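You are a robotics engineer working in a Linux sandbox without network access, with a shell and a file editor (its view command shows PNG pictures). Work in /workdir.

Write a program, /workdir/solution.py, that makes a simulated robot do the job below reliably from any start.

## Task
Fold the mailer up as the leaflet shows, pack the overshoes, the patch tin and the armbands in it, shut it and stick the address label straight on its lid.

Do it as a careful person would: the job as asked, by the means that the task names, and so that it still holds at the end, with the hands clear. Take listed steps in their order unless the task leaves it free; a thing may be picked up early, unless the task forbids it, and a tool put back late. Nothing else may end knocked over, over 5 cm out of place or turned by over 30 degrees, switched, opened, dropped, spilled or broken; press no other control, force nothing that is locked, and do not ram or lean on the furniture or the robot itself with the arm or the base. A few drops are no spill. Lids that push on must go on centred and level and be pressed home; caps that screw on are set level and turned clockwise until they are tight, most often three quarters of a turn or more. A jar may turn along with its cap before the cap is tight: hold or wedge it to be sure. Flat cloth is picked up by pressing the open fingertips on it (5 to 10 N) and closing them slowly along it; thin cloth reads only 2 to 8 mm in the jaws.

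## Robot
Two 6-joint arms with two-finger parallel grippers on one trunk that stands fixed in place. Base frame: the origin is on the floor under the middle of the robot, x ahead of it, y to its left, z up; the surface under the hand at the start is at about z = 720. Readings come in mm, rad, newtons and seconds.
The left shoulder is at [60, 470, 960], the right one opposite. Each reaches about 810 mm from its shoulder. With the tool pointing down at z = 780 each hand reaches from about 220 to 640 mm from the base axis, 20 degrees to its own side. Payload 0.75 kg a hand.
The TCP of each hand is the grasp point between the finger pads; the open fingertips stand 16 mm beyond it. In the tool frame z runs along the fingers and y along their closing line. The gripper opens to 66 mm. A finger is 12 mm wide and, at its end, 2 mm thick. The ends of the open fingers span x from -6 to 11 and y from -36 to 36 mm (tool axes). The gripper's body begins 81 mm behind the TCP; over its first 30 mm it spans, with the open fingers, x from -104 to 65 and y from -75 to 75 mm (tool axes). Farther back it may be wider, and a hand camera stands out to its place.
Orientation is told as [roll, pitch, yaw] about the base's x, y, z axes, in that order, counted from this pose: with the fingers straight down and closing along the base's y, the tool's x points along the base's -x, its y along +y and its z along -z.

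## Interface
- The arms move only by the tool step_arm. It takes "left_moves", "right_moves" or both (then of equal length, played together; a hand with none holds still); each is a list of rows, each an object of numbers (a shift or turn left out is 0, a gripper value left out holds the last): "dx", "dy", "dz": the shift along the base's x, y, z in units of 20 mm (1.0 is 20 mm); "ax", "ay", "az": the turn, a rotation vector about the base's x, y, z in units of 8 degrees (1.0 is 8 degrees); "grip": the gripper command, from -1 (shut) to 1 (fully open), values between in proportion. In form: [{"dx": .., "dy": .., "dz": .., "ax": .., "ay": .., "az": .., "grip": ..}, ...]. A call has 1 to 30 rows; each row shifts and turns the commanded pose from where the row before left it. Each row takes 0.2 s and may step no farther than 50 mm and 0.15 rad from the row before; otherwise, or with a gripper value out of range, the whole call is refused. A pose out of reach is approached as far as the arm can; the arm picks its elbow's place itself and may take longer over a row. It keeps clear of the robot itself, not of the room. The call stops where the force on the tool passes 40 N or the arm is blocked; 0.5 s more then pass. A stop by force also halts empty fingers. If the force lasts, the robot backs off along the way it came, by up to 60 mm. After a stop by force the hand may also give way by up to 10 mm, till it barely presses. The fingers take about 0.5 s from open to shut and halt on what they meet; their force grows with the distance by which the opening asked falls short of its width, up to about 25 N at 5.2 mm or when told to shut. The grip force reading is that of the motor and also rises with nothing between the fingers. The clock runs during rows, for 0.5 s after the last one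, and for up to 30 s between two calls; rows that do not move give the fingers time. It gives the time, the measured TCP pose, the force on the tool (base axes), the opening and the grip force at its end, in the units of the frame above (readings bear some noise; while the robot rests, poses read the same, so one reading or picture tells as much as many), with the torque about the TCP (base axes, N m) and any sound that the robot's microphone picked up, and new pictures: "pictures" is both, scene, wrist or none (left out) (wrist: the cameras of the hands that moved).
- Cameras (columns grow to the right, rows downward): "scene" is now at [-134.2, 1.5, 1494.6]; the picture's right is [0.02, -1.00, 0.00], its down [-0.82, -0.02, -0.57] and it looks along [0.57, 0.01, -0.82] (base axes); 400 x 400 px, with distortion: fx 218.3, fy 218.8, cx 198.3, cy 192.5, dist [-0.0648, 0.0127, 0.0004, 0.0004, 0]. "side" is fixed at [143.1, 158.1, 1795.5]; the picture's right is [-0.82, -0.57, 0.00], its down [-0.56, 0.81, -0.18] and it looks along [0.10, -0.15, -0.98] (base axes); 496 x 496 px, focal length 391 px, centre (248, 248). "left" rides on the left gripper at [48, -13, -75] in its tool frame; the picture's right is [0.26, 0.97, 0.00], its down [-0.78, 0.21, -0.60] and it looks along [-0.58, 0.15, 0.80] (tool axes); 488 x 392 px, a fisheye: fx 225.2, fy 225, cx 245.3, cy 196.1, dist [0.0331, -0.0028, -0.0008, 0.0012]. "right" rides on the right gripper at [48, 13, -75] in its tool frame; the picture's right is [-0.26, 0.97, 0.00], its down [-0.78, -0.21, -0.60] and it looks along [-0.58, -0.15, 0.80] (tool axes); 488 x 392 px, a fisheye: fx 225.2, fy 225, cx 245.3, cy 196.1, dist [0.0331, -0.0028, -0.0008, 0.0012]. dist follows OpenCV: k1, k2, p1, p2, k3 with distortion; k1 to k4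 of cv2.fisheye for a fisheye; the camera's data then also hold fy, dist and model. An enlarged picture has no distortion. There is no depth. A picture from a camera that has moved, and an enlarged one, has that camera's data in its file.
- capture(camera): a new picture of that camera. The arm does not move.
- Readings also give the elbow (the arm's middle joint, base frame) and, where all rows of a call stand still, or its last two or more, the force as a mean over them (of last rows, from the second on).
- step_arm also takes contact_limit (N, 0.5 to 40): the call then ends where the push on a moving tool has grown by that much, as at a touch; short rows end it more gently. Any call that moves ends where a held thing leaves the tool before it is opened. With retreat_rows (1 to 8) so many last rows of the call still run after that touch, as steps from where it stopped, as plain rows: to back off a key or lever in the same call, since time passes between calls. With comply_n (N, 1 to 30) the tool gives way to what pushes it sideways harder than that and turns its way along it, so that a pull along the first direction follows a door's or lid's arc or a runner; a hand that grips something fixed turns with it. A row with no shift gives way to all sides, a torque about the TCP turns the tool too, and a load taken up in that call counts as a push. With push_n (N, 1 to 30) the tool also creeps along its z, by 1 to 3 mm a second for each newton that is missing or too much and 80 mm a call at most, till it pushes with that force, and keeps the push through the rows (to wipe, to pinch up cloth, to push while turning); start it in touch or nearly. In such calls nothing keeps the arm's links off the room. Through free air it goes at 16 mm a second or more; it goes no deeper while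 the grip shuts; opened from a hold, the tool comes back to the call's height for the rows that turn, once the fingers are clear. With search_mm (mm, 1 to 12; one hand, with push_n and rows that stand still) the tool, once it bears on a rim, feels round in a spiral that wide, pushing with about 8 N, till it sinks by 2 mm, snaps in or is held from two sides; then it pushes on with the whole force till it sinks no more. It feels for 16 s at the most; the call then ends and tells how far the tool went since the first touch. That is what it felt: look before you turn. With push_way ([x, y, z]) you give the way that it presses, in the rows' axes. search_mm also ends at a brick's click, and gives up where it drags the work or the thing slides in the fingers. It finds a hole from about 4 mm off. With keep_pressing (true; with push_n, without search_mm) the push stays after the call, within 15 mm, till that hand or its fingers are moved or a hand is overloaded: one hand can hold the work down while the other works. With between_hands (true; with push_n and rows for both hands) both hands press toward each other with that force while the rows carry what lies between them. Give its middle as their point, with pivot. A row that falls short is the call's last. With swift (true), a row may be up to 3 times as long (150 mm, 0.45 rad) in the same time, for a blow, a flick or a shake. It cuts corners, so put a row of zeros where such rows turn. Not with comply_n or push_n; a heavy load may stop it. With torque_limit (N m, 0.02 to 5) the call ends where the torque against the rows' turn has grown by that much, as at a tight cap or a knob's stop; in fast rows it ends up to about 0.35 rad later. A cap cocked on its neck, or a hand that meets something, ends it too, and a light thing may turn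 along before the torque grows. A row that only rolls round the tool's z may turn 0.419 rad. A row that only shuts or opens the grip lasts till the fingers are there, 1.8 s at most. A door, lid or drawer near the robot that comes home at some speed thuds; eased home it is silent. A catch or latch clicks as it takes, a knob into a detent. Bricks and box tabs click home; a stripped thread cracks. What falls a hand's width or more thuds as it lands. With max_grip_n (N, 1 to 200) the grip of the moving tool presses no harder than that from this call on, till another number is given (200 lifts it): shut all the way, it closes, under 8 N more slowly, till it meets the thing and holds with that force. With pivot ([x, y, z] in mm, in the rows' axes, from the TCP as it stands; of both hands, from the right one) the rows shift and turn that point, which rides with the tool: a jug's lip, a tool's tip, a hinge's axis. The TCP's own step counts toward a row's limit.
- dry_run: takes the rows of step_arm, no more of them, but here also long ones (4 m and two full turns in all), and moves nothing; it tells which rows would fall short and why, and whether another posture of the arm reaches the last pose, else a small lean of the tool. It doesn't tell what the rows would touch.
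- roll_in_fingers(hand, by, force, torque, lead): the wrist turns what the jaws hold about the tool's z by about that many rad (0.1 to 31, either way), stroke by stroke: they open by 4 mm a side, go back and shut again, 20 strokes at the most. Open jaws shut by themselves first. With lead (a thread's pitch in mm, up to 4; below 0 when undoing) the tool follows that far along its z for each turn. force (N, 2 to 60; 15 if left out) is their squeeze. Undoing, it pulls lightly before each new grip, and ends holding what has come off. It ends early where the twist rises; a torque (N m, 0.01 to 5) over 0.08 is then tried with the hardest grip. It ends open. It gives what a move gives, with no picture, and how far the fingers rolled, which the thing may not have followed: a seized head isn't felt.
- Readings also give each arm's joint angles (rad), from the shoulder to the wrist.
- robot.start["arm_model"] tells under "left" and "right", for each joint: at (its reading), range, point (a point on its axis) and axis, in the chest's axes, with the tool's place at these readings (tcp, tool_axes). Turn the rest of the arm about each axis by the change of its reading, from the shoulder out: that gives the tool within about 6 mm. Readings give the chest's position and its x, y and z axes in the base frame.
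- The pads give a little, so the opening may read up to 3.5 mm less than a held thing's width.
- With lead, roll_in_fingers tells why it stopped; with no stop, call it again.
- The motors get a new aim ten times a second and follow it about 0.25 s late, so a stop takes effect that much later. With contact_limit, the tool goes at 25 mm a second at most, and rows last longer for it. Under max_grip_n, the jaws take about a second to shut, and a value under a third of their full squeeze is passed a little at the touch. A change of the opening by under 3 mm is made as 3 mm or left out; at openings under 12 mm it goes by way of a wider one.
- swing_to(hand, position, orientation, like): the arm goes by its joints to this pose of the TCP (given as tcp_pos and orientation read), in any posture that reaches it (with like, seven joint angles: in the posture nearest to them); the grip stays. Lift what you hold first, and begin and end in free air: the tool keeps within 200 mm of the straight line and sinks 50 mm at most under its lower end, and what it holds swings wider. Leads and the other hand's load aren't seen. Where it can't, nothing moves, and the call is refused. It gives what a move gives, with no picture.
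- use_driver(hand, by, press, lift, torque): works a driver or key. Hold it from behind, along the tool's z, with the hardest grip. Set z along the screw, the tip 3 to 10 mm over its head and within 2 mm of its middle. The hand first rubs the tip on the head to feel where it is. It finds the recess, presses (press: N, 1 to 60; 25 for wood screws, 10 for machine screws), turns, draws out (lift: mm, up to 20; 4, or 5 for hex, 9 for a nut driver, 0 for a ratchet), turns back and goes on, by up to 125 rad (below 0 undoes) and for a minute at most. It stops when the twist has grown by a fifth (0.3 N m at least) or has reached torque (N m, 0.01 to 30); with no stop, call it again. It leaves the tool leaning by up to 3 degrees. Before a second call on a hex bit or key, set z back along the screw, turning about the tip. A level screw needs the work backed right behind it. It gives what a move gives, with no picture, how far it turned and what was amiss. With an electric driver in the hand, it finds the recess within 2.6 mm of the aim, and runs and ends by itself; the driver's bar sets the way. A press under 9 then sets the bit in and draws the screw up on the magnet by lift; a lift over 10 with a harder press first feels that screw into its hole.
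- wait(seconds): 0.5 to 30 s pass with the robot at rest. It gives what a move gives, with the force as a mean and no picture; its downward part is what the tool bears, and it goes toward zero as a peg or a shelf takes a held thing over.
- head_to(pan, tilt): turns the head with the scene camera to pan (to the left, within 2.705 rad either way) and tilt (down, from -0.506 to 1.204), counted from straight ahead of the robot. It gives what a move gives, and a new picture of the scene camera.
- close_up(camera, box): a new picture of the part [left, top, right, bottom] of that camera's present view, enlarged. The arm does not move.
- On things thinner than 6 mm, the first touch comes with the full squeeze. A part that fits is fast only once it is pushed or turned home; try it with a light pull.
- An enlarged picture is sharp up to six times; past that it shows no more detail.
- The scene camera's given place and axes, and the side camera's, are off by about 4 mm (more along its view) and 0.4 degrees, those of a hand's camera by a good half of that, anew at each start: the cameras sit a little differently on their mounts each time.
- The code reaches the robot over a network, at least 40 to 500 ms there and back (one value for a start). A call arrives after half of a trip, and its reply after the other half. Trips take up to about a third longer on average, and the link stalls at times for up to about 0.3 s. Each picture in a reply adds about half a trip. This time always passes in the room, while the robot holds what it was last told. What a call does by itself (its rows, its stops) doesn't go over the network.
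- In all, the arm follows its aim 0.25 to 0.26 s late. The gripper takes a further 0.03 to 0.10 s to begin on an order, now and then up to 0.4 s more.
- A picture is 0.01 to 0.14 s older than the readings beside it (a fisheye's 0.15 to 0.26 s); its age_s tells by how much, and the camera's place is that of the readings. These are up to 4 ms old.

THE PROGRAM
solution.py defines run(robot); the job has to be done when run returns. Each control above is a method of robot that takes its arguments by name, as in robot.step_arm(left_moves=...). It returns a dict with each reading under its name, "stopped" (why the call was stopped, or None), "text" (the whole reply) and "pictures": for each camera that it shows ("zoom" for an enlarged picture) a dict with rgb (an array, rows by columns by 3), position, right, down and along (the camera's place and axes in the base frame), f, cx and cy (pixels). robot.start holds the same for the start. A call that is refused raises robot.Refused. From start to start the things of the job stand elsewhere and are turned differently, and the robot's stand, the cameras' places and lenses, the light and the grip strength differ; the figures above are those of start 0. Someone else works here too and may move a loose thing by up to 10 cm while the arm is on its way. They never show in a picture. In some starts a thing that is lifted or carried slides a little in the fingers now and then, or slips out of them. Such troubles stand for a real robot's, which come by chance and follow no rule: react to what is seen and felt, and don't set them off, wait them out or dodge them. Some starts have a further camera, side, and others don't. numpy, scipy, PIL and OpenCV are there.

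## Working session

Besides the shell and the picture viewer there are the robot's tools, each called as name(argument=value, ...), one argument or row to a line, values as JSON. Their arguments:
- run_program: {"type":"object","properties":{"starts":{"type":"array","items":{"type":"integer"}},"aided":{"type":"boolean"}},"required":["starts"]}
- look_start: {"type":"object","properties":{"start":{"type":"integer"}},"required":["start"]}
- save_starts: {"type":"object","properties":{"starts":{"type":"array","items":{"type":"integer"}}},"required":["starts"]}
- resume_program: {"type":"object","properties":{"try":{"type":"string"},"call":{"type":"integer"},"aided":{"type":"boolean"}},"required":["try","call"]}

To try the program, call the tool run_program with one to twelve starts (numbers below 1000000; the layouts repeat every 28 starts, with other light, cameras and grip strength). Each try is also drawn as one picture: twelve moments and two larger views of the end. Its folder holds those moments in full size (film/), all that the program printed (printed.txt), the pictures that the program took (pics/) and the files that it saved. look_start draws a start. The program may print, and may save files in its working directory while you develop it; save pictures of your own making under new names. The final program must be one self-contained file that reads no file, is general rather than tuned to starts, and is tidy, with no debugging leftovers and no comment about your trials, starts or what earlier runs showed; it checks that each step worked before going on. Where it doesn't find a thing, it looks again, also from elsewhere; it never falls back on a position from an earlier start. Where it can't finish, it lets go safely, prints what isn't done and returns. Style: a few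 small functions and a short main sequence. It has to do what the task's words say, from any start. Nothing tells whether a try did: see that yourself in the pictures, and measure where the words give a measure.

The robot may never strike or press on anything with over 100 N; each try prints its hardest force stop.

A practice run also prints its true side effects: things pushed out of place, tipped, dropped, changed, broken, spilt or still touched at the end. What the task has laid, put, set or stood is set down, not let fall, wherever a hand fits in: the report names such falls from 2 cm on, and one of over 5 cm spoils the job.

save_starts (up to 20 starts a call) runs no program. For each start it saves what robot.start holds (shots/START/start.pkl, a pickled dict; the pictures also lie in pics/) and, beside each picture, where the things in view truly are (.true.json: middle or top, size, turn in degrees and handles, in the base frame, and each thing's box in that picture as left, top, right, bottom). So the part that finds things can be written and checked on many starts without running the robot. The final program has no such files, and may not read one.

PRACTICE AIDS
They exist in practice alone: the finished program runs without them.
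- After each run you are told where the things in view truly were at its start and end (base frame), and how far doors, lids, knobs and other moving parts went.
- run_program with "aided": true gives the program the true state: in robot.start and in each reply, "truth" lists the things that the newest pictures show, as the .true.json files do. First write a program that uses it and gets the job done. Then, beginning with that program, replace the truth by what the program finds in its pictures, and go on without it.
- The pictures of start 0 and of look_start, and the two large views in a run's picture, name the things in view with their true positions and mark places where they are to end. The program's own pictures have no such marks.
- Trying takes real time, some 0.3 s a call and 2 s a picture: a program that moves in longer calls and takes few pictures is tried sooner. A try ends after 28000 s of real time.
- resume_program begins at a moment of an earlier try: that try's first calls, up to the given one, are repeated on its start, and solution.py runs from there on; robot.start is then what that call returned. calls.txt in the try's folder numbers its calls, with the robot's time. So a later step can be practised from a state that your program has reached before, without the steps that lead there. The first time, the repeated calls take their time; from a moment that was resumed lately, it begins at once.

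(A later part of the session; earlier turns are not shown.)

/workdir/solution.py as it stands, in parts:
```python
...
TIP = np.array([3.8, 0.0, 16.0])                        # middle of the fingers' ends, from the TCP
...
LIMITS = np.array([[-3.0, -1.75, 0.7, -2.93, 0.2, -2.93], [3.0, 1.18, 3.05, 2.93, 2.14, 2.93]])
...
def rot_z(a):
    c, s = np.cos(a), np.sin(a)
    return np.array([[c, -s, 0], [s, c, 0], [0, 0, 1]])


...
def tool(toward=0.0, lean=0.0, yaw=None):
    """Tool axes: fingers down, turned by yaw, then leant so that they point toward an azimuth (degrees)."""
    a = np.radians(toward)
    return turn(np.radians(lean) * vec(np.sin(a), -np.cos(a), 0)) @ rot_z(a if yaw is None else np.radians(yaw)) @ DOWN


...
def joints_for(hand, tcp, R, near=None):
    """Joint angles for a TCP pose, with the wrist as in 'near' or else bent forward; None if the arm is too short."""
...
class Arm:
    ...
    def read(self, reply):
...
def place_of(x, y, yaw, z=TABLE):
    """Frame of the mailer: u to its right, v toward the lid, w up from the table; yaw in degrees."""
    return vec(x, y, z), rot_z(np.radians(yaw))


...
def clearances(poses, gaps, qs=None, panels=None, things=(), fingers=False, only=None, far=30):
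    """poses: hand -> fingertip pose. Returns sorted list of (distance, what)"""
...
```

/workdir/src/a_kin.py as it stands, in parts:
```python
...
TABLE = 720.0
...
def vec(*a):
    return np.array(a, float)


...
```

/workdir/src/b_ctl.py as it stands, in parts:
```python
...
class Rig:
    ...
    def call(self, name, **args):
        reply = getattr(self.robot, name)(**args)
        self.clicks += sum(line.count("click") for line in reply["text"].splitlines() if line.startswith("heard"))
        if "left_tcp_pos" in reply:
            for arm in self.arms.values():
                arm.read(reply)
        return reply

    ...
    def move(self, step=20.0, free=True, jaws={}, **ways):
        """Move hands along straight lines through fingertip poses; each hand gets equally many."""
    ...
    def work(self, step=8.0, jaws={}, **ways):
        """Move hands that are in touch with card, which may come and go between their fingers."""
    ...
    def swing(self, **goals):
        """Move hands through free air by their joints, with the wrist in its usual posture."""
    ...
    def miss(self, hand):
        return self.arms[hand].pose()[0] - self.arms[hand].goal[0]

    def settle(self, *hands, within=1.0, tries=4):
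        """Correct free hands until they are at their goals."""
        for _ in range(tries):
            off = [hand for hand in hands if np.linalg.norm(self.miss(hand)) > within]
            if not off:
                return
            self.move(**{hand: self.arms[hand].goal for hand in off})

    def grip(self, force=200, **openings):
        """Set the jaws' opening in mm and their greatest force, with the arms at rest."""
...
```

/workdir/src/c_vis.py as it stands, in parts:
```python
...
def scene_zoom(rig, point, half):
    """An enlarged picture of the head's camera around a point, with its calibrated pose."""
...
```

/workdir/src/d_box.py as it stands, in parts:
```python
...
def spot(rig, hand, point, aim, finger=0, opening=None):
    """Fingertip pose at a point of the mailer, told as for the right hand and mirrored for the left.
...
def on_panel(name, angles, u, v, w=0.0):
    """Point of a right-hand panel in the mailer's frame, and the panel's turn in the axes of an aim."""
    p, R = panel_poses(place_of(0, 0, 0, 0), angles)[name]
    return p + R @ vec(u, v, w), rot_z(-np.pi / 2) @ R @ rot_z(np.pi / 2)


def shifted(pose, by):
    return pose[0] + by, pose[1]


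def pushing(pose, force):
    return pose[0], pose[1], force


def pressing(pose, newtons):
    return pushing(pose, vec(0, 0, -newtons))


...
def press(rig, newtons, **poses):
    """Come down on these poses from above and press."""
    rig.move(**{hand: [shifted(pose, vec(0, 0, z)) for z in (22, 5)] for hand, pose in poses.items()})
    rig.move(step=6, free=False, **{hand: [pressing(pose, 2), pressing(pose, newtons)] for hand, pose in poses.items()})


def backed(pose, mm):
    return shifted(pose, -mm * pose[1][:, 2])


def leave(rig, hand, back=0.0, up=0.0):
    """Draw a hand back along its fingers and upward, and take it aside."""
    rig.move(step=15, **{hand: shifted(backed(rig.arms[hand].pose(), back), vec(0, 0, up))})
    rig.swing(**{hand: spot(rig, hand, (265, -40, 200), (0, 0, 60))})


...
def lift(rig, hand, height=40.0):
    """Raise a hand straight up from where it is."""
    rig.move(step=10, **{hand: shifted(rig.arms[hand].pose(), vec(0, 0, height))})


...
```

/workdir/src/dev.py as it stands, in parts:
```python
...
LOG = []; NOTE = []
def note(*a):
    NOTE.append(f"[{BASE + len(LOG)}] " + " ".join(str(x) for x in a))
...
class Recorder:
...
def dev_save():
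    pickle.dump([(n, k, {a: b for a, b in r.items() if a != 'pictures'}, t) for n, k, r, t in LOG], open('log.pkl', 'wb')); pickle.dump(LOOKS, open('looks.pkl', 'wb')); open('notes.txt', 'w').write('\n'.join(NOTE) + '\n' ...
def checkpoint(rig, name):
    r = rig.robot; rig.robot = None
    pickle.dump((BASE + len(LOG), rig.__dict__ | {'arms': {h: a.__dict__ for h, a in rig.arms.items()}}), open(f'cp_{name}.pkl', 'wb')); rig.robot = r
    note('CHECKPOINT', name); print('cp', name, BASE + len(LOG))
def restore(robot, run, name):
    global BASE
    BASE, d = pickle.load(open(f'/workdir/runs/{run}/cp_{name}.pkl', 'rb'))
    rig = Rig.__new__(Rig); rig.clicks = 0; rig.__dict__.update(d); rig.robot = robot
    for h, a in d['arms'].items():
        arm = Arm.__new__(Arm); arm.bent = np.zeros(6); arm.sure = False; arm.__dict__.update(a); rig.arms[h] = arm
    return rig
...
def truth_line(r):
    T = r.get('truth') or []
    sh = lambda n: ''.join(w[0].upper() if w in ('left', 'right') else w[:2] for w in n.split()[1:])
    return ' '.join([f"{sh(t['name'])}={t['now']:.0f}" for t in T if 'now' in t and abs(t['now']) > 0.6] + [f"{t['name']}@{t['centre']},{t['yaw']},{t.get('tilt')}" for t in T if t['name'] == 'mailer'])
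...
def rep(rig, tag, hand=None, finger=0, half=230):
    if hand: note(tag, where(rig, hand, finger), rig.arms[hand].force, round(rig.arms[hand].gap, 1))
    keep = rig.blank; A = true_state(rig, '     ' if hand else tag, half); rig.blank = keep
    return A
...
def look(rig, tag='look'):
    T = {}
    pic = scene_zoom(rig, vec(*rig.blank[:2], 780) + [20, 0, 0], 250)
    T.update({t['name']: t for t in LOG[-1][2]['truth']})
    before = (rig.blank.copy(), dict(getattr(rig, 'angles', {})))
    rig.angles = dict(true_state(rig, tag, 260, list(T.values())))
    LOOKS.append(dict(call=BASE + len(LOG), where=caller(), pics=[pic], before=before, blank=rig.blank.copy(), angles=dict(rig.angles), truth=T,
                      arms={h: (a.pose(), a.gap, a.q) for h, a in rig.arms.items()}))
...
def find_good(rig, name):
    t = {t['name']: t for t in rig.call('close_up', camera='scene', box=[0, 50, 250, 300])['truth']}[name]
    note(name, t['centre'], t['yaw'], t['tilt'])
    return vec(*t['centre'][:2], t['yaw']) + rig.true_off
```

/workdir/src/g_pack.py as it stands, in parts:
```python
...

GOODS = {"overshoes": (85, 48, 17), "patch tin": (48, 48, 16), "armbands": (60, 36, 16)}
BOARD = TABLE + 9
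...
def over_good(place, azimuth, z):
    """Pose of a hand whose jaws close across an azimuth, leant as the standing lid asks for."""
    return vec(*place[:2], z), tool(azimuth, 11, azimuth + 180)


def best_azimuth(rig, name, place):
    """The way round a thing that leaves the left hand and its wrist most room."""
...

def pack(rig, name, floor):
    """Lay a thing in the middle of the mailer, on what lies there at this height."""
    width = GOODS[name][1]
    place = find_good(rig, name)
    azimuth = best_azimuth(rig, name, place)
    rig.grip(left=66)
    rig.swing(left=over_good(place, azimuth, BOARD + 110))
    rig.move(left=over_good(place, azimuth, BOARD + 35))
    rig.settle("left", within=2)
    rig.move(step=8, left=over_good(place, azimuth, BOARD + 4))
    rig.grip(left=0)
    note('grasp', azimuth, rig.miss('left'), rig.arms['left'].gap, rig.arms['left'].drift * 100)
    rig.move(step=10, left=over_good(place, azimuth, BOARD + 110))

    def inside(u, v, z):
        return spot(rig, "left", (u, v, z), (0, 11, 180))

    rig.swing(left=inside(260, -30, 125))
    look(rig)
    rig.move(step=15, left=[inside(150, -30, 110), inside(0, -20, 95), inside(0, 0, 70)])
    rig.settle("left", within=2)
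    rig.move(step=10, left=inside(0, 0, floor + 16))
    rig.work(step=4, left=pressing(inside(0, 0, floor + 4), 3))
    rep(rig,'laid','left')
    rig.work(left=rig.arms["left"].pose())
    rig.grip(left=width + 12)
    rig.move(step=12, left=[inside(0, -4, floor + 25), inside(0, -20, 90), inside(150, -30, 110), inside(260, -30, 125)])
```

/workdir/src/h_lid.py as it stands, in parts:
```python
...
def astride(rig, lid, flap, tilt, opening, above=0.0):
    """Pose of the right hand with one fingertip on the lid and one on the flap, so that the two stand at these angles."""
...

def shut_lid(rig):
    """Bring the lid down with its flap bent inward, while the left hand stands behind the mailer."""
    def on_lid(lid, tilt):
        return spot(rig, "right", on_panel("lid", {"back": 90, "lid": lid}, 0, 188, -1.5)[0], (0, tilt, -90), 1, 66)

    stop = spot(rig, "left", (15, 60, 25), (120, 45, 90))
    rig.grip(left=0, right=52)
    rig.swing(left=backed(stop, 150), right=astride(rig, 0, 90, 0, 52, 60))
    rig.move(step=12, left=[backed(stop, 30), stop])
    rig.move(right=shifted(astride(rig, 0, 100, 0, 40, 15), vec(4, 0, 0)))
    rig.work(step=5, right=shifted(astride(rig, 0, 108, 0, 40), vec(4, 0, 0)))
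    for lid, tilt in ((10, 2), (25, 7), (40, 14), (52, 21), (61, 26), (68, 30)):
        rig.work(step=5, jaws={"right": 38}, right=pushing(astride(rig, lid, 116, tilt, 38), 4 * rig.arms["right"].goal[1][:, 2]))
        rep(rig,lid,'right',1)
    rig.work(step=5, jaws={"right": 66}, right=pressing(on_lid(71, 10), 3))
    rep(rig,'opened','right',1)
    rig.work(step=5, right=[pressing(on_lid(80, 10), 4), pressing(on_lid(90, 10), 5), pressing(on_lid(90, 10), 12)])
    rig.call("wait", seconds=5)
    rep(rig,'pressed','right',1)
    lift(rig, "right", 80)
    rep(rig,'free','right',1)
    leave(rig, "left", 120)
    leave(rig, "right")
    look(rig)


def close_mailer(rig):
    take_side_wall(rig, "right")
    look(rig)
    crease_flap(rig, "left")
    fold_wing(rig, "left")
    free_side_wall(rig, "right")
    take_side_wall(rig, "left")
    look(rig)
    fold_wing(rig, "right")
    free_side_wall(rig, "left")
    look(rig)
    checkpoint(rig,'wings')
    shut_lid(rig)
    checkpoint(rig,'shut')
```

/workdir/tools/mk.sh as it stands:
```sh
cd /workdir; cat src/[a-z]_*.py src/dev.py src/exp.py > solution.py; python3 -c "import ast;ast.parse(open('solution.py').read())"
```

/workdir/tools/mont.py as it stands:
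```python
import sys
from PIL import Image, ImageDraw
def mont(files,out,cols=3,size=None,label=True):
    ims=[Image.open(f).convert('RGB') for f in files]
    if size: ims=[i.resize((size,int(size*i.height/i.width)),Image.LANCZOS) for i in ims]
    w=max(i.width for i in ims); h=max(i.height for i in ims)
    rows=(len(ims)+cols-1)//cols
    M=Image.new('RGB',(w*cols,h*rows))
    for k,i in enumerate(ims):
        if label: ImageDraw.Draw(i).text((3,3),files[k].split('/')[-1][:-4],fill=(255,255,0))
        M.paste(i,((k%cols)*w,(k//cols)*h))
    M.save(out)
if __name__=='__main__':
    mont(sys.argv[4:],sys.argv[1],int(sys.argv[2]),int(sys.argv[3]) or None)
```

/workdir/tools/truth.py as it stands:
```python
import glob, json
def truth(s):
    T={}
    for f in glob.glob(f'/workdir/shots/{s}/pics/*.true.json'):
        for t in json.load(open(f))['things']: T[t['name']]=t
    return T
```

resume_program(
  try="081_start9",
  call=600,
  aided=true,
)

```text
start 9: the program ran to its end; ended at 1062 s after 34 calls; force stops 0; side effects: parcel label is still touched; picture: runs/083_start9/film.png
truly, at the start (base frame, mm): mailer middle [333.0, 29.0, 721.0], turned -91.0 degrees; overshoes middle [394.0, 490.0, 737.0], turned 93.0 degrees; mailer inside top [337.0, 29.0, 723.0], turned -91.0 degrees; patch tin middle [415.0, 392.0, 737.0], turned 9.0 degrees; armbands middle [418.0, 314.0, 737.0], turned 14.0 degrees; address label middle [368.0, -263.0, 795.0], turned -118.0 degrees; mailer front wall middle [247.0, 30.0, 721.0], turned to 0.0 degrees (shut 90.0, open 0.0); mailer right front ear middle [247.0, -83.0, 721.0], turned to -0.0 degrees (shut 90.0, open 0.0); small order board middle [408.0, 406.0, 724.0], turned 9.0 degrees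; mailer right outer wall middle [331.0, -96.0, 721.0], turned to -0.0 degrees (shut 90.0, open 0.0); mailer back wall middle [418.0, 29.0, 721.0], turned to -0.0 degrees (shut 90.0, open 0.0); mailer left front ear middle [250.0, 144.0, 721.0], turned to -0.0 degrees (shut 90.0, open 0.0); mailer left outer wall middle [334.0, 154.0, 721.0], turned to -0.0 degrees (shut 90.0, open 0.0); mailer right wall top middle [331.0, -130.0, 721.0], turned to 0.0 degrees (shut 90.0, open 0.0); mailer right back ear middle [416.0, -85.0, 721.0], turned to 0.0 degrees (shut 90.0, open 0.0); mailer left wall top middle [334.0, 189.0, 721.0], turned to 0.0 degrees (shut 90.0, open 0.0)
truly, at the end (base frame, mm): overshoes middle [395.0, -13.0, 731.0], turned 0.0 degrees; address label middle [349.0, -260.0, 853.0], turned -118.0 degrees; mailer right wall top middle [385.0, -101.0, 785.0], turned to 86.4 degrees (shut 90.0, open 0.0); mailer right lid wing middle [384.0, -92.0, 767.0], turned to 90.5 degrees (shut 90.0, open 0.0); mailer right outer wall middle [385.0, -104.0, 753.0], turned to 89.6 degrees (shut 90.0, open 0.0); mailer lid middle [386.0, -11.0, 790.0], turned to 83.0 degrees (shut 90.0, open 0.0); label feeder middle [406.0, -284.0, 757.0], turned -118.0 degrees; mailer tuck flap middle [333.0, -11.0, 767.0], turned to 95.6 degrees (shut 90.0, open 0.0); mailer front wall middle [330.0, -11.0, 753.0], turned to 88.6 degrees (shut 90.0, open 0.0); mailer left lid wing middle [382.0, 72.0, 767.0], turned to 88.9 degrees (shut 90.0, open 0.0); mailer left wall top middle [384.0, 80.0, 785.0], turned to 82.5 degrees (shut 90.0, open 0.0); mailer left outer wall middle [384.0, 83.0, 753.0], turned to 89.6 degrees (shut 90.0, open 0.0); mailer leaflet middle [712.0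, -19.0, 853.0], turned -88.0 degrees
truly, parts that move: mailer front wall turns from 90 (shut) to 0 (open) degrees: 0 at the start, 0 to 88.6 on the way, 88.6 at the end; mailer right front ear turns from 90 (shut) to 0 (open) degrees: -0 at the start, -0 to -0 on the way, -0 at the end; mailer right outer wall turns from 90 (shut) to 0 (open) degrees: -0 at the start, -0 to 89.6 on the way, 89.6 at the end; mailer back wall turns from 90 (shut) to 0 (open) degrees: -0 at the start, -0 to 91 on the way, 91 at the end; mailer left front ear turns from 90 (shut) to 0 (open) degrees: -0 at the start, -0 to -0 on the way, -0 at the end; mailer left outer wall turns from 90 (shut) to 0 (open) degrees: -0 at the start, -0 to 89.6 on the way, 89.6 at the end; mailer right wall top turns from 90 (shut) to 0 (open) degrees: 0 at the start, 0 to 86.4 on the way, 86.4 at the end; mailer right back ear turns from 90 (shut) to 0 (open) degrees: 0 at the start, 0 to 0 on the way, 0 at the end
cp at 618
cp held 634
```

```bash
cd /workdir && d=runs/$(ls runs|tail -1); cat $d/notes.txt | cut -c1-220; python3 tools/mont.py /tmp/m.png 4 380 $(ls $d/pics/*.png | tail -12)
```

```text
[610] near [([368.0, -263.0, 795.0], -118.0, 0, [60.0, 80.0, 0.0], [794.0, 796.0])] 20.6 [-0.   0.6  0.3] [-4.  -0.8 12.1]
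[610]   CLEAR  {'R finger-label feeder': 5}
[611]   CLEAR  {'R finger-label feeder': 5}
[612]   CLEAR  {'R finger-label feeder': 5}
[613]   CLEAR  {'R finger-label feeder': 5}
[614]   CLEAR  {'R finger-label feeder': 5}
[618] at [([368.0, -263.0, 795.0], -118.0, 0, [60.0, 80.0, 0.0], [794.0, 796.0])] 20.6 [-0.2  1.8  2.2] [-6.1 -1.7 -8.2]
[618] CHECKPOINT at
[622] pinched [([368.0, -263.0, 799.0], -118.0, 0, [60.0, 80.0, 0.0], [795.0, 804.0])] 0.0 [0.5 3.1 5.9] [-8.7 -3.3 -0.7]
[622]   CLEAR work:279 {'R finger-label': -1, 'R finger-label feeder': 6}
[626] 10 up [([365.0, -266.0, 802.0], -119.0, 8, [60.0, 80.0, 0.0], [795.0, 809.0])] 0.0 [-0.7  0.6 -1.8] [  3.6  -2.5 -16.5]
[630] 30 up [([358.0, -266.0, 813.0], -118.0, 30, [60.0, 80.0, 0.0], [795.0, 830.0])] 0.0 [-1.9  0.3 -0.3] [  4.9   0.9 -16.8]
[634] up [([349.0, -260.0, 853.0], -118.0, 31, [60.0, 80.0, 0.0], [835.0, 871.0])] 0.0 [-2.7  1.2  0.2] [  8.4   0.7 -15.2]
[634] CHECKPOINT held
```

View /tmp/m.png

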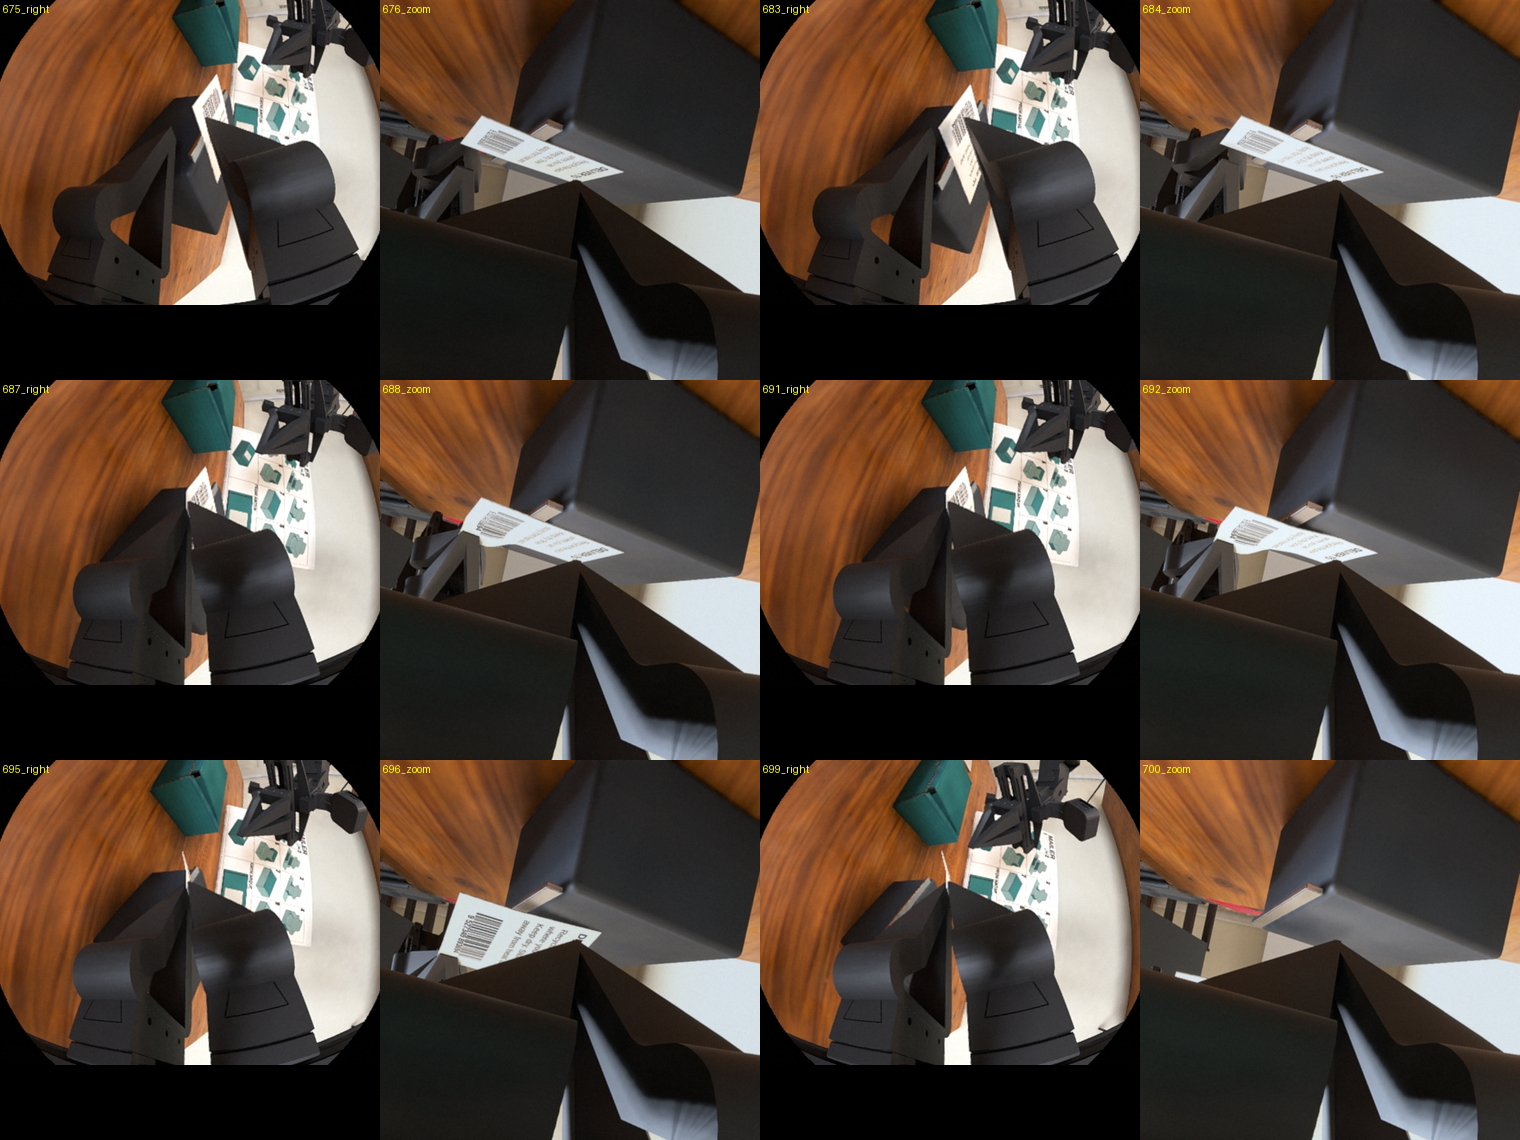

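```bash
cd /workdir && cat > src/exp.py <<'EOF'
def run(robot):
    robot=Recorder(robot)
    try:
        rig=restore(robot,'083_start9','held')
        rig.blank=vec(385,-11,-90)+rig.true_off
        top=70
        def lab(d,z,lean=66,back=0,opening=0):
            return backed(spot(rig,'right',(20-30+d,2-32,top+z),(90,lean,0),0,0),back)
        def tr(tag):
            rig.call('wait',seconds=.5)
            scene_zoom(rig,vec(*rig.blank[:2],790),100); r=LOG[-1][2]
            t=[(t['centre'],t['yaw'],t['tilt'],t.get('foot_top_z')) for t in r['truth'] if t['name']=='address label']; note(tag,t,rig.arms['right'].gap,rig.miss('right'),truth_line(r))
        leave(rig,'left',50,80)
        rig.grip(left=0)
        rig.move(step=15,right=lab(46,70,72))
        rig.move(step=8,right=lab(46,34,72)); rig.settle('right'); tr('over')
        rig.work(step=3,right=lab(46,20,72)); tr('touch')
        rig.work(step=3,right=[lab(48,12,69),lab(49,5,64)]); tr('down')
        checkpoint(rig,'down')
        P=lambda u,v,z=0: spot(rig,'left',(-(20+u),2+v,top+z),(90,15,0))
        rig.swing(left=P(-18,0,70)); press(rig,6,left=P(-18,-10)); tr('pressed')
        R=rig.arms['right'].goal[1]; up=R[:,1]*np.sign(R[2,1])
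        rig.work(step=2,jaws={'right':14},right=shifted(lab(49,5,64),7*up)); tr('open')
        rig.work(step=3,right=shifted(lab(49,5,64,15),7*up)); tr('back')
        rig.work(step=6,right=shifted(lab(49,5,64,50),7*up)); tr('away')
        leave(rig,'right',30,30); lift(rig,'left',60); leave(rig,'left'); tr('free')
        checkpoint(rig,'laid')
        rig.swing(right=spot(rig,'right',(100,0,85),(90,62,90))); rig.call('wait',seconds=.5); rig.call('close_up',camera='right',box=[124,40,364,280])
    except Exception: print(traceback.format_exc()[-400:])
    finally: dev_save()
EOF
sh tools/mk.sh
```

```text
(no output)
```

resume_program(
  try="083_start9",
  call=634,
  aided=true,
)

```text
start 9: the program ran to its end; ended at 1117 s after 39 calls; force stops 0; side effects: parcel label feed is still touched; picture: runs/084_start9/film.png
truly, at the start (base frame, mm): mailer middle [333.0, 29.0, 721.0], turned -91.0 degrees; overshoes middle [394.0, 490.0, 737.0], turned 93.0 degrees; mailer inside top [337.0, 29.0, 723.0], turned -91.0 degrees; patch tin middle [415.0, 392.0, 737.0], turned 9.0 degrees; armbands middle [418.0, 314.0, 737.0], turned 14.0 degrees; address label middle [368.0, -263.0, 795.0], turned -118.0 degrees; mailer front wall middle [247.0, 30.0, 721.0], turned to 0.0 degrees (shut 90.0, open 0.0); mailer right front ear middle [247.0, -83.0, 721.0], turned to -0.0 degrees (shut 90.0, open 0.0); small order board middle [408.0, 406.0, 724.0], turned 9.0 degrees; mailer right outer wall middle [331.0, -96.0, 721.0], turned to -0.0 degrees (shut 90.0, open 0.0); mailer back wall middle [418.0, 29.0, 721.0], turned to -0.0 degrees (shut 90.0, open 0.0); mailer left front ear middle [250.0, 144.0, 721.0], turned to -0.0 degrees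 (shut 90.0, open 0.0); mailer left outer wall middle [334.0, 154.0, 721.0], turned to -0.0 degrees (shut 90.0, open 0.0); mailer right wall top middle [331.0, -130.0, 721.0], turned to 0.0 degrees (shut 90.0, open 0.0); mailer right back ear middle [416.0, -85.0, 721.0], turned to 0.0 degrees (shut 90.0, open 0.0); mailer left wall top middle [334.0, 189.0, 721.0], turned to 0.0 degrees (shut 90.0, open 0.0)
truly, at the end (base frame, mm): mailer middle [389.0, -11.0, 721.0], turned -90.0 degrees; address label middle [389.0, -28.0, 790.0], turned -85.0 degrees; mailer right wall top middle [390.0, -101.0, 785.0], turned to 86.4 degrees (shut 90.0, open 0.0); mailer right lid wing middle [388.0, -93.0, 765.0], turned to 90.4 degrees (shut 90.0, open 0.0); mailer right outer wall middle [390.0, -104.0, 753.0], turned to 89.6 degrees (shut 90.0, open 0.0); mailer lid middle [389.0, -11.0, 788.0], turned to 84.8 degrees (shut 90.0, open 0.0); mailer tuck flap middle [338.0, -11.0, 764.0], turned to 94.5 degrees (shut 90.0, open 0.0); mailer front wall middle [335.0, -11.0, 753.0], turned to 89.2 degrees (shut 90.0, open 0.0); label feeder middle [406.0, -284.0, 757.0], turned -118.0 degrees; mailer left lid wing middle [387.0, 72.0, 765.0], turned to 88.9 degrees (shut 90.0, open 0.0); mailer left wall top middle [388.0, 79.0, 785.0], turned to 82.5 degrees (shut 90.0, open 0.0); mailer left outer wall middle [388.0, 83.0, 753.0], turned to 89.6 degrees (shut 90.0, open 0.0); small order board middle [408.0, 406.0, 724.0], turned 9.0 degrees; mailer leaflet middle [712.0, -19.0, 853.0], turned -88.0 degrees
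truly, parts that move: mailer front wall turns from 90 (shut) to 0 (open) degrees: 0 at the start, 0 to 89.2 on the way, 89.2 at the end; mailer right front ear turns from 90 (shut) to 0 (open) degrees: -0 at the start, -0 to 89.5 on the way, 89.5 at the end; mailer right outer wall turns from 90 (shut) to 0 (open) degrees: -0 at the start, -0 to 89.6 on the way, 89.6 at the end; mailer back wall turns from 90 (shut) to 0 (open) degrees: -0 at the start, -0 to 91.2 on the way, 91.2 at the end; mailer left front ear turns from 90 (shut) to 0 (open) degrees: -0 at the start, -0 to 89.5 on the way, 89.5 at the end; mailer left outer wall turns from 90 (shut) to 0 (open) degrees: -0 at the start, -0 to 89.6 on the way, 89.6 at the end; mailer right wall top turns from 90 (shut) to 0 (open) degrees: 0 at the start, 0 to 86.4 on the way, 86.4 at the end; mailer right back ear turns from 90 (shut) to 0 (open) degrees: 0 at the start, 0 to 0 on the way, 0 at the end
cp down 649
cp laid 670
```

```bash
cd /workdir && d=runs/$(ls runs|tail -1); cat $d/notes.txt | grep -v CLEAR | cut -c1-260; python3 tools/mont.py /tmp/m.png 3 400 $(ls $d/pics/*.png | tail -9)
```

```text
[643] over [([387.0, -27.0, 813.0], -86.0, 24, [798.0, 829.0])] 0.0 [-0.1  0.6 -0.1] Rwato=86 li=83 Rliwi=90 tufl=96 Rfrea=90 Rinwa=93 Rouwa=90 frwa=89 bawa=91 Lliwi=89 Lwato=82 Linwa=97 Lfrea=90 Louwa=90 mailer@[385.0, -11.0, 721.0],-90.0,0
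[646] touch [([388.0, -27.0, 803.0], -86.0, 22, [789.0, 817.0])] 0.0 [0.9 0.4 3. ] Rwato=86 Rliwi=90 li=83 Rfrea=90 Rinwa=93 tufl=96 Rouwa=90 frwa=89 bawa=91 Lliwi=89 Lwato=82 Linwa=97 Lfrea=90 Louwa=90 mailer@[385.0, -11.0, 721.0],-90.0,0
[649] down [([388.0, -26.0, 795.0], -86.0, 7, [787.0, 804.0])] 0.0 [1.  2.4 4.3] Rwato=86 Rliwi=90 li=84 Rinwa=93 tufl=95 Rouwa=90 frwa=89 bawa=91 Lliwi=89 Lwato=82 Linwa=97 Lfrea=90 Louwa=90 mailer@[387.0, -10.0, 721.0],-89.0,0
[649] CHECKPOINT down
[654] pressed [([389.0, -25.0, 795.0], -85.0, 27, [786.0, 805.0])] 0.0 [2.  3.3 4.9] li=89 Rwato=86 tufl=91 Rliwi=90 frwa=89 Rinwa=93 Rouwa=90 bawa=91 Lwato=82 Lliwi=89 Linwa=97 Lfrea=90 Louwa=90 mailer@[389.0, -11.0, 721.0],-90.0,0
[657] open [([388.0, -26.0, 794.0], -85.0, 14, [786.0, 802.0])] 13.6 [2.3 1.2 1.6] li=89 Rwato=86 tufl=91 Rliwi=90 frwa=89 Rinwa=93 Rouwa=90 bawa=91 Lwato=82 Lliwi=89 Linwa=97 Lfrea=90 Louwa=90 mailer@[389.0, -11.0, 721.0],-90.0,0
[660] back [([389.0, -28.0, 787.0], -85.0, 4, [786.0, 789.0])] 13.6 [-1.2 -0.6 -0.2] li=89 Rwato=86 tufl=91 Rliwi=90 frwa=89 Rinwa=93 Rouwa=90 bawa=91 Lwato=82 Lliwi=89 Linwa=97 Lfrea=90 Louwa=90 mailer@[389.0, -11.0, 721.0],-90.0,0
[663] away [([389.0, -28.0, 787.0], -85.0, 4, [786.0, 789.0])] 13.6 [-1.6 -0.7  3. ] li=89 Rwato=86 tufl=91 frwa=89 bawa=91 Rliwi=90 Rinwa=93 Rouwa=90 Lwato=82 Lliwi=89 Linwa=97 Lfrea=90 Louwa=90 mailer@[389.0, -11.0, 721.0],-90.0,0
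[670] free [([389.0, -28.0, 790.0], -85.0, 4, [787.0, 793.0])] 13.6 [ 0.7 -0.4  5. ] Lwato=82 Rwato=86 Lliwi=89 Lfrea=90 Louwa=90 Rliwi=90 Rouwa=90 Linwa=97 Rinwa=93 li=85 tufl=94 frwa=89 mailer@[389.0, -11.0, 721.0],-90.0,0
[670] CHECKPOINT laid
```

View /tmp/m.png

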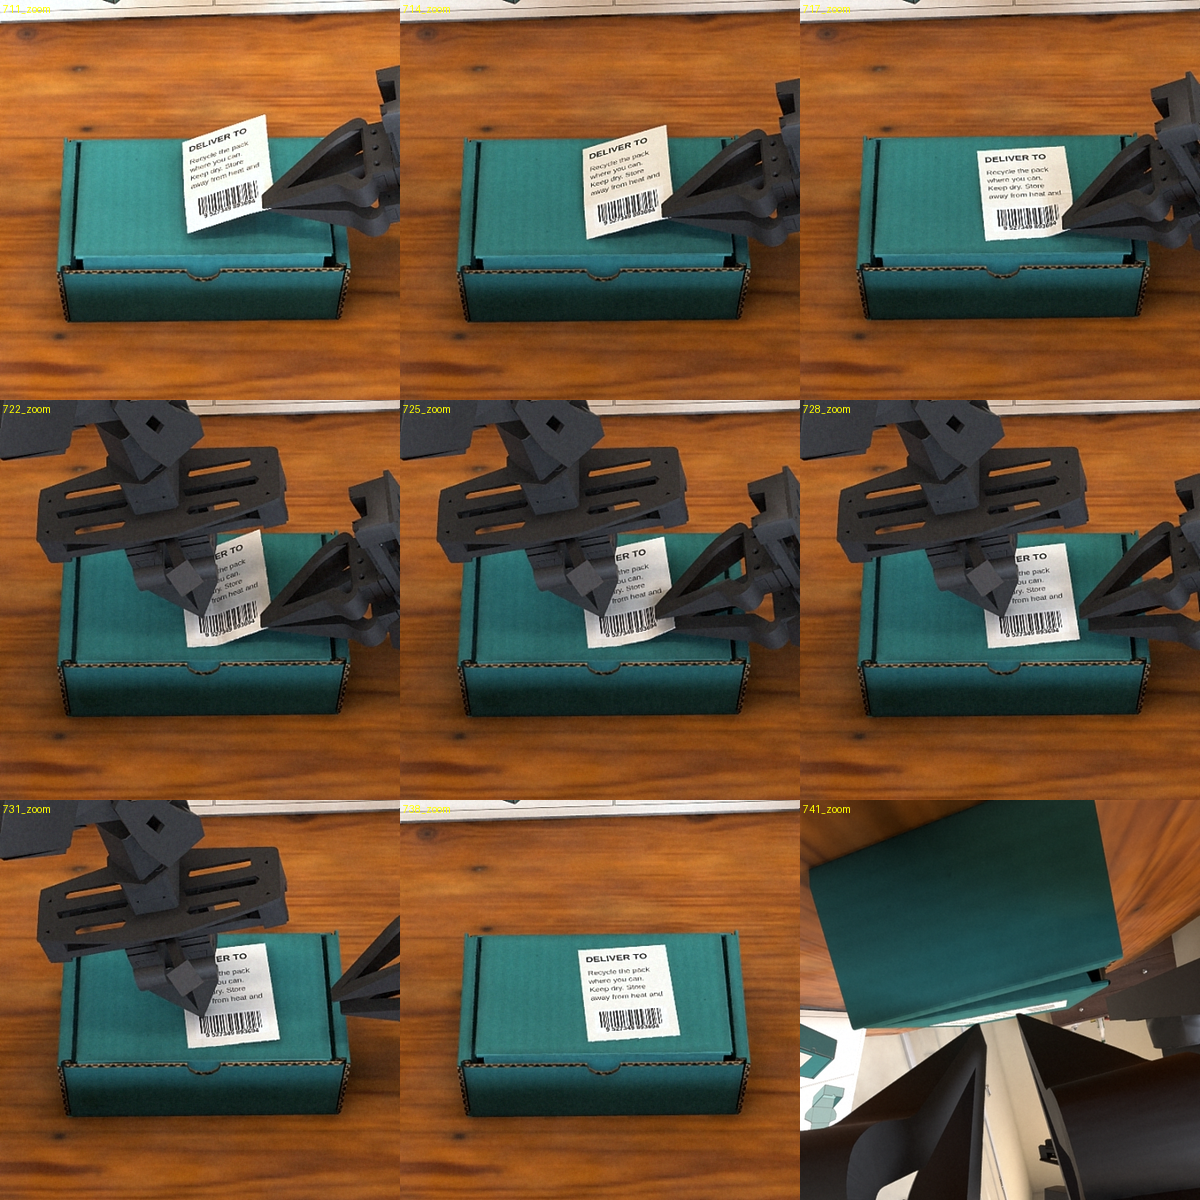

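```bash
cd /workdir
cat > /tmp/q8.py <<'EOF'
import sys; sys.path.insert(0,'/workdir/tools')
exec(open('/workdir/solution.py').read())
from layouts import things as lay_things
def margin(hand,p,R,things):
    q=joints_for(hand,p-R@TIP,R)
    if q is None: return -99,'far'
    m=np.minimum(q-LIMITS[0],LIMITS[1]-q); j=m.argmin()
    c=clearances({hand:(p,R)},{hand:18},{hand:q},things=things,far=30)
    f=[x for x in c if 'finger-label' in x[1]]
    c=[x for x in c if 'finger-label' not in x[1]]
    return min((100*m[j],f'q{j+1}'),(c[0][0],c[0][1][6:])),f[0][0]
for off in (85,90,95,100,110):
  for lean in (62,58,55,50):
        res=[];fs=[]
        for s in range(28):
            T,o=lay_things(s)
            n,c,size,yaw=o['label feeder']; az=yaw+90
            at,B=place_of(*(c[:2]-43*rot_z(np.radians(yaw))[:2,1]),yaw,795)
            R=tool(az+off,lean,az+off-90)
            for u,z in ((21,-2),(45,0),(60,60)):
                m,f=margin('right',at+B@vec(u,-32,z),R,[o['label feeder']]); res.append((*m,s)); fs.append(f)
        res.sort(); print(off,lean,[(round(a),b,s) for a,b,s in res[:5]],'finger',round(min(fs),1))
EOF
python3 /tmp/q8.py
```

```text
Traceback (most recent call last):
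  File "/tmp/q8.py", line 21, in <module>
    m,f=margin('right',at+B@vec(u,-32,z),R,[o['label feeder']]); res.append((*m,s)); fs.append(f)
        ~~~~~~^^^^^^^^^^^^^^^^^^^^^^^^^^^^^^^^^^^^^^^^^^^^^^^^^
  File "/tmp/q8.py", line 11, in margin
    return min((100*m[j],f'q{j+1}'),(c[0][0],c[0][1][6:])),f[0][0]
                                                           ~^^^
IndexError: list index out of range
```

```bash
cd /workdir && sed -i 's/,f\[0\]\[0\]$/,(f[0][0] if f else 30)/' /tmp/q8.py && python3 /tmp/q8.py
```

```text
85 62 [(-14, 'fish-deck', 15), (-8, 'fish-deck', 15), (-6, 'fish-deck', 19), (-2, 'stalk-deck', 3), (-2, 'rail-deck', 15)] finger 3.5
85 58 [(-13, 'rail-deck', 15), (-7, 'fish-deck', 15), (-5, 'fish-deck', 19), (0, 'fish-deck', 3), (1, 'fish-deck', 19)] finger 3.9
85 55 [(-12, 'rail-deck', 15), (-2, 'fish-deck', 15), (-1, 'fish-deck', 19), (1, 'fish-deck', 19), (2, 'fish-deck', 3)] finger 4.0
85 50 [(-11, 'rail-deck', 15), (1, 'fish-deck', 19), (1, 'rail-deck', 15), (4, 'rail-deck', 3), (6, 'fish-deck', 19)] finger 4.1
90 62 [(-12, 'fish-deck', 15), (-4, 'fish-deck', 15), (1, 'stalk-deck', 3), (1, 'fish-deck', 19), (3, 'stalk-deck', 14)] finger 0.4
90 58 [(-10, 'fish-deck', 15), (-3, 'fish-deck', 15), (1, 'fish-deck', 19), (4, 'fish-deck', 3), (8, 'rail-deck', 15)] finger 0.8
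90 55 [(-7, 'fish-deck', 15), (-1, 'fish-deck', 15), (2, 'fish-deck', 19), (5, 'fish-deck', 3), (8, 'fish-deck', 19)] finger 1.0
90 50 [(-2, 'fish-deck', 15), (5, 'fish-deck', 15), (5, 'fish-deck', 19), (11, 'fish-deck', 19), (11, 'fish-deck', 3)] finger 1.0
95 62 [(-11, 'fish-deck', 15), (-1, 'stalk-deck', 15), (3, 'stalk-deck', 3), (8, 'fish-deck', 19), (9, 'rail-deck', 15)] finger -2.0
95 58 [(-5, 'fish-deck', 15), (3, 'fish-deck', 15), (9, 'fish-deck', 3), (9, 'fish-deck', 19), (14, 'rail-deck', 15)] finger -2.0
95 55 [(-5, 'fish-deck', 15), (4, 'fish-deck', 15), (9, 'fish-deck', 19), (10, 'fish-deck', 3), (14, 'fish-deck', 14)] finger -2.0
95 50 [(1, 'fish-deck', 15), (8, 'fish-deck', 15), (11, 'fish-deck', 19), (14, 'fish-deck', 3), (17, 'fish-deck', 19)] finger -1.8
100 62 [(-5, 'fish-deck', 15), (6, 'stalk-deck', 15), (10, 'stalk-deck', 3), (17, 'fish-deck', 19), (17, 'rail-deck', 15)] finger -4.9
100 58 [(-4, 'fish-deck', 15), (9, 'fish-deck', 15), (14, 'fish-deck', 3), (17, 'fish-deck', 19), (20, 'fish-deck', 14)] finger -5.0
100 55 [(0, 'fish-deck', 15), (9, 'fish-deck', 15), (15, 'fish-deck', 3), (17, 'fish-deck', 19), (21, 'fish-deck', 14)] finger -5.0
100 50 [(2, 'fish-deck', 15), (13, 'fish-deck', 15), (18, 'fish-deck', 19), (19, 'fish-deck', 3), (23, 'fish-deck', 14)] finger -2.9
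110 62 [(10, 'fish-deck', 15), (12, 'q5', 21), (18, 'q2', 21), (21, 'q2', 21), (22, 'q5', 25)] finger -9.4
110 58 [(10, 'fish-deck', 15), (18, 'q5', 21), (22, 'q2', 21), (23, 'fish-deck', 15), (26, 'q2', 21)] finger -7.5
110 55 [(11, 'fish-deck', 15), (22, 'q5', 21), (23, 'fish-deck', 15), (26, 'q2', 21), (27, 'fish-deck', 3)] finger -5.8
110 50 [(13, 'fish-deck', 15), (25, 'fish-deck', 15), (30, 'fish-deck', 3), (30, 'q5', 21), (32, 'fish-deck', 19)] finger -4.1
```

```bash
cd /workdir && python3 - <<'EOF'
import re
p='src/g_pack.py'; s=open(p).read()
s=s.replace('''GOODS = {"overshoes": (85, 48, 17), "patch tin": (48, 48, 16), "armbands": (60, 36, 16)}''','''# length and width of each thing, and its place in the mailer: how far to the left, and the height of what it lies on
GOODS = {"overshoes": (85, 48, -24, 3), "patch tin": (48, 48, -28, 20), "armbands": (60, 36, 33, 3)}''')
a=s.index('def pack(')
s=s[:a]+'''def pack(rig, name):
    """Lay a thing in its place in the mailer."""
    _, width, left, floor = GOODS[name]
    place = find_good(rig, name)
    azimuth = best_azimuth(rig, name, place)
    rig.grip(left=66)
    rig.swing(left=over_good(place, azimuth, BOARD + 110))
    rig.move(left=over_good(place, azimuth, BOARD + 35))
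    rig.settle("left", within=2)
    rig.move(step=8, left=over_good(place, azimuth, BOARD + 4))
    rig.grip(left=0)
    note('grasp', azimuth, rig.miss('left'), rig.arms['left'].gap, rig.arms['left'].drift * 100)
    rig.move(step=10, left=over_good(place, azimuth, BOARD + 110))

    def inside(u, v, z):
        return spot(rig, "left", (u, v, z), (0, 11, 180))

    rig.swing(left=inside(260, -30, 125))
    look(rig)
    rig.move(step=15, left=[inside(150, -30, 110), inside(left, -20, 95), inside(left, 0, 70)])
    rig.settle("left", within=2)
    rig.move(step=10, left=inside(left, 2, floor + 16))
    rig.work(step=4, left=pressing(inside(left, 2, floor + 4), 3))
    rep(rig,'laid','left')
    rig.work(left=rig.arms["left"].pose())
    rig.grip(left=width + 8)
    rig.move(step=12, left=[inside(left, -2, floor + 25), inside(left, -20, 90), inside(150, -30, 110), inside(260, -30, 125)])
'''
open(p,'w').write(s)
p='src/h_lid.py'; s=open(p).read()
a=s.index('def shut_lid('); b=s.index('def close_mailer')
s=s[:a]+'''def shut_lid(rig):
    """Bring the lid down with its flap bent inward, and press it home."""
    def on_lid(lid, tilt):
        return spot(rig, "right", on_panel("lid", {"back": 90, "lid": lid}, 0, 188, -1.5)[0], (0, tilt, -90), 1, 66)

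    rig.grip(right=52)
    rig.swing(right=astride(rig, 0, 90, 0, 52, 60))
    rig.move(right=shifted(astride(rig, 0, 100, 0, 40, 15), vec(4, 0, 0)))
    rig.work(step=5, right=shifted(astride(rig, 0, 108, 0, 40), vec(4, 0, 0)))
    for lid, tilt in ((10, 2), (25, 7), (40, 14), (52, 21), (61, 26), (68, 30)):
        rig.work(step=5, jaws={"right": 38}, right=pushing(astride(rig, lid, 116, tilt, 38), 3 * rig.arms["right"].goal[1][:, 2]))
        rep(rig,lid,'right',1)
    rig.work(step=5, jaws={"right": 66}, right=pressing(on_lid(73, 10), 3))
    rep(rig,'opened','right',1)
    rig.work(step=5, right=[pressing(on_lid(80, 10), 4), pressing(on_lid(90, 10), 5), pressing(on_lid(90, 10), 12)])
    rig.call("wait", seconds=10)
    rep(rig,'pressed','right',1)
    lift(rig, "right", 80)
    rep(rig,'free','right',1)
    leave(rig, "right")
    look(rig)


'''+s[b:]
open(p,'w').write(s)
open('src/i_label.py','w').write('''# ---------------------------------------------------------------- the label

FEEDER_TOP = TABLE + 75
LID_TOP = 66.5
PINCH = vec(21, -32, 0)     # where the label is held, from its middle


def take_label(rig):
    """Pinch the corner that overhangs the feeder, from the side, and peel the label off."""
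    place = find_label(rig)
    at, B = place_of(*place, FEEDER_TOP)

    def pose(u, v, z, lean=47):
        return at + B @ (PINCH + [u, v, z]), tool(place[2] + 180, lean, place[2] + 90)

    rig.grip(right=20)
    rig.swing(right=pose(45, 0, 80))
    rig.move(step=10, right=[pose(24, 0, 30), pose(24, 0, 0)])
    rig.settle("right")
    rig.move(step=4, right=pose(0, 0, -2))
    rig.grip(right=0)
    rig.work(step=4, right=[pose(0, -2, 12), pose(0, -4, 40, 55), pose(0, -4, 90, 70)])


def stick_label(rig, u, v):
    """Lay the label on the lid, its left edge first, and press it on."""
    def pose(reach, z, lean):
        return spot(rig, "right", (u - 30 + reach, v + PINCH[1], LID_TOP + z), (90, lean, 0))

    def dab(a, b, z=0):
        return spot(rig, "left", (-u - a, v + b, LID_TOP + z), (90, 15, 0))

    rig.move(step=15, right=[pose(46, 90, 72), pose(46, 32, 72)])
    rig.settle("right")
    label_truth(rig,'over')
    rig.work(step=3, right=[pose(46, 20, 72), pose(48, 12, 69), pose(49, 7, 62)])
    label_truth(rig,'down')
    rig.grip(left=0)
    rig.swing(left=dab(-18, -10, 70))
    press(rig, 6, left=dab(-18, -10))
    free = shifted(pose(49, 7, 62), 6 * pose(49, 7, 62)[1][:, 1] * np.sign(pose(49, 7, 62)[1][2, 1]))
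    rig.work(step=2, jaws={"right": 12}, right=free)
    rig.work(step=4, right=backed(free, 50))
    label_truth(rig,'free')
    leave(rig, "right", 30, 30)
    for a in (-21, 0, 21):
        for b in (-31, -10, 10, 31):
            rig.move(step=8, free=False, left=[shifted(rig.arms["left"].goal, vec(0, 0, 10)), dab(a, b, 10), dab(a, b, 2), pressing(dab(a, b), 8)])
    lift(rig, "left", 60)
    leave(rig, "left")
    label_truth(rig,'done')
''')
open('src/dev.py','a').write('''
def find_label(rig):
    t = {t['name']: t for t in rig.call('close_up', camera='scene', box=[200, 100, 400, 300])['truth']}['address label']
    return vec(*t['centre'][:2], t['yaw']) + rig.true_off
def label_truth(rig, tag):
    scene_zoom(rig,vec(*rig.blank[:2],790),100); r=LOG[-1][2]
    note(tag,[(t['centre'],t['yaw'],t['tilt'],t.get('foot_top_z')) for t in r['truth'] if t['name']=='address label'],truth_line(r))
''')
EOF
cat > src/exp.py <<'EOF'
def run(robot):
    robot=Recorder(robot)
    try:
        rig=restore(robot,'081_start9','tray')
        for name in GOODS: pack(rig,name)
        leave(rig,'left'); look(rig); checkpoint(rig,'packed')
        close_mailer(rig)
        take_label(rig); stick_label(rig,20,2); rig.call('wait',seconds=20); label_truth(rig,'later')
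    except Exception: print(traceback.format_exc()[-400:])
    finally: dev_save()
EOF
sh tools/mk.sh
```

```text
(no output)
```

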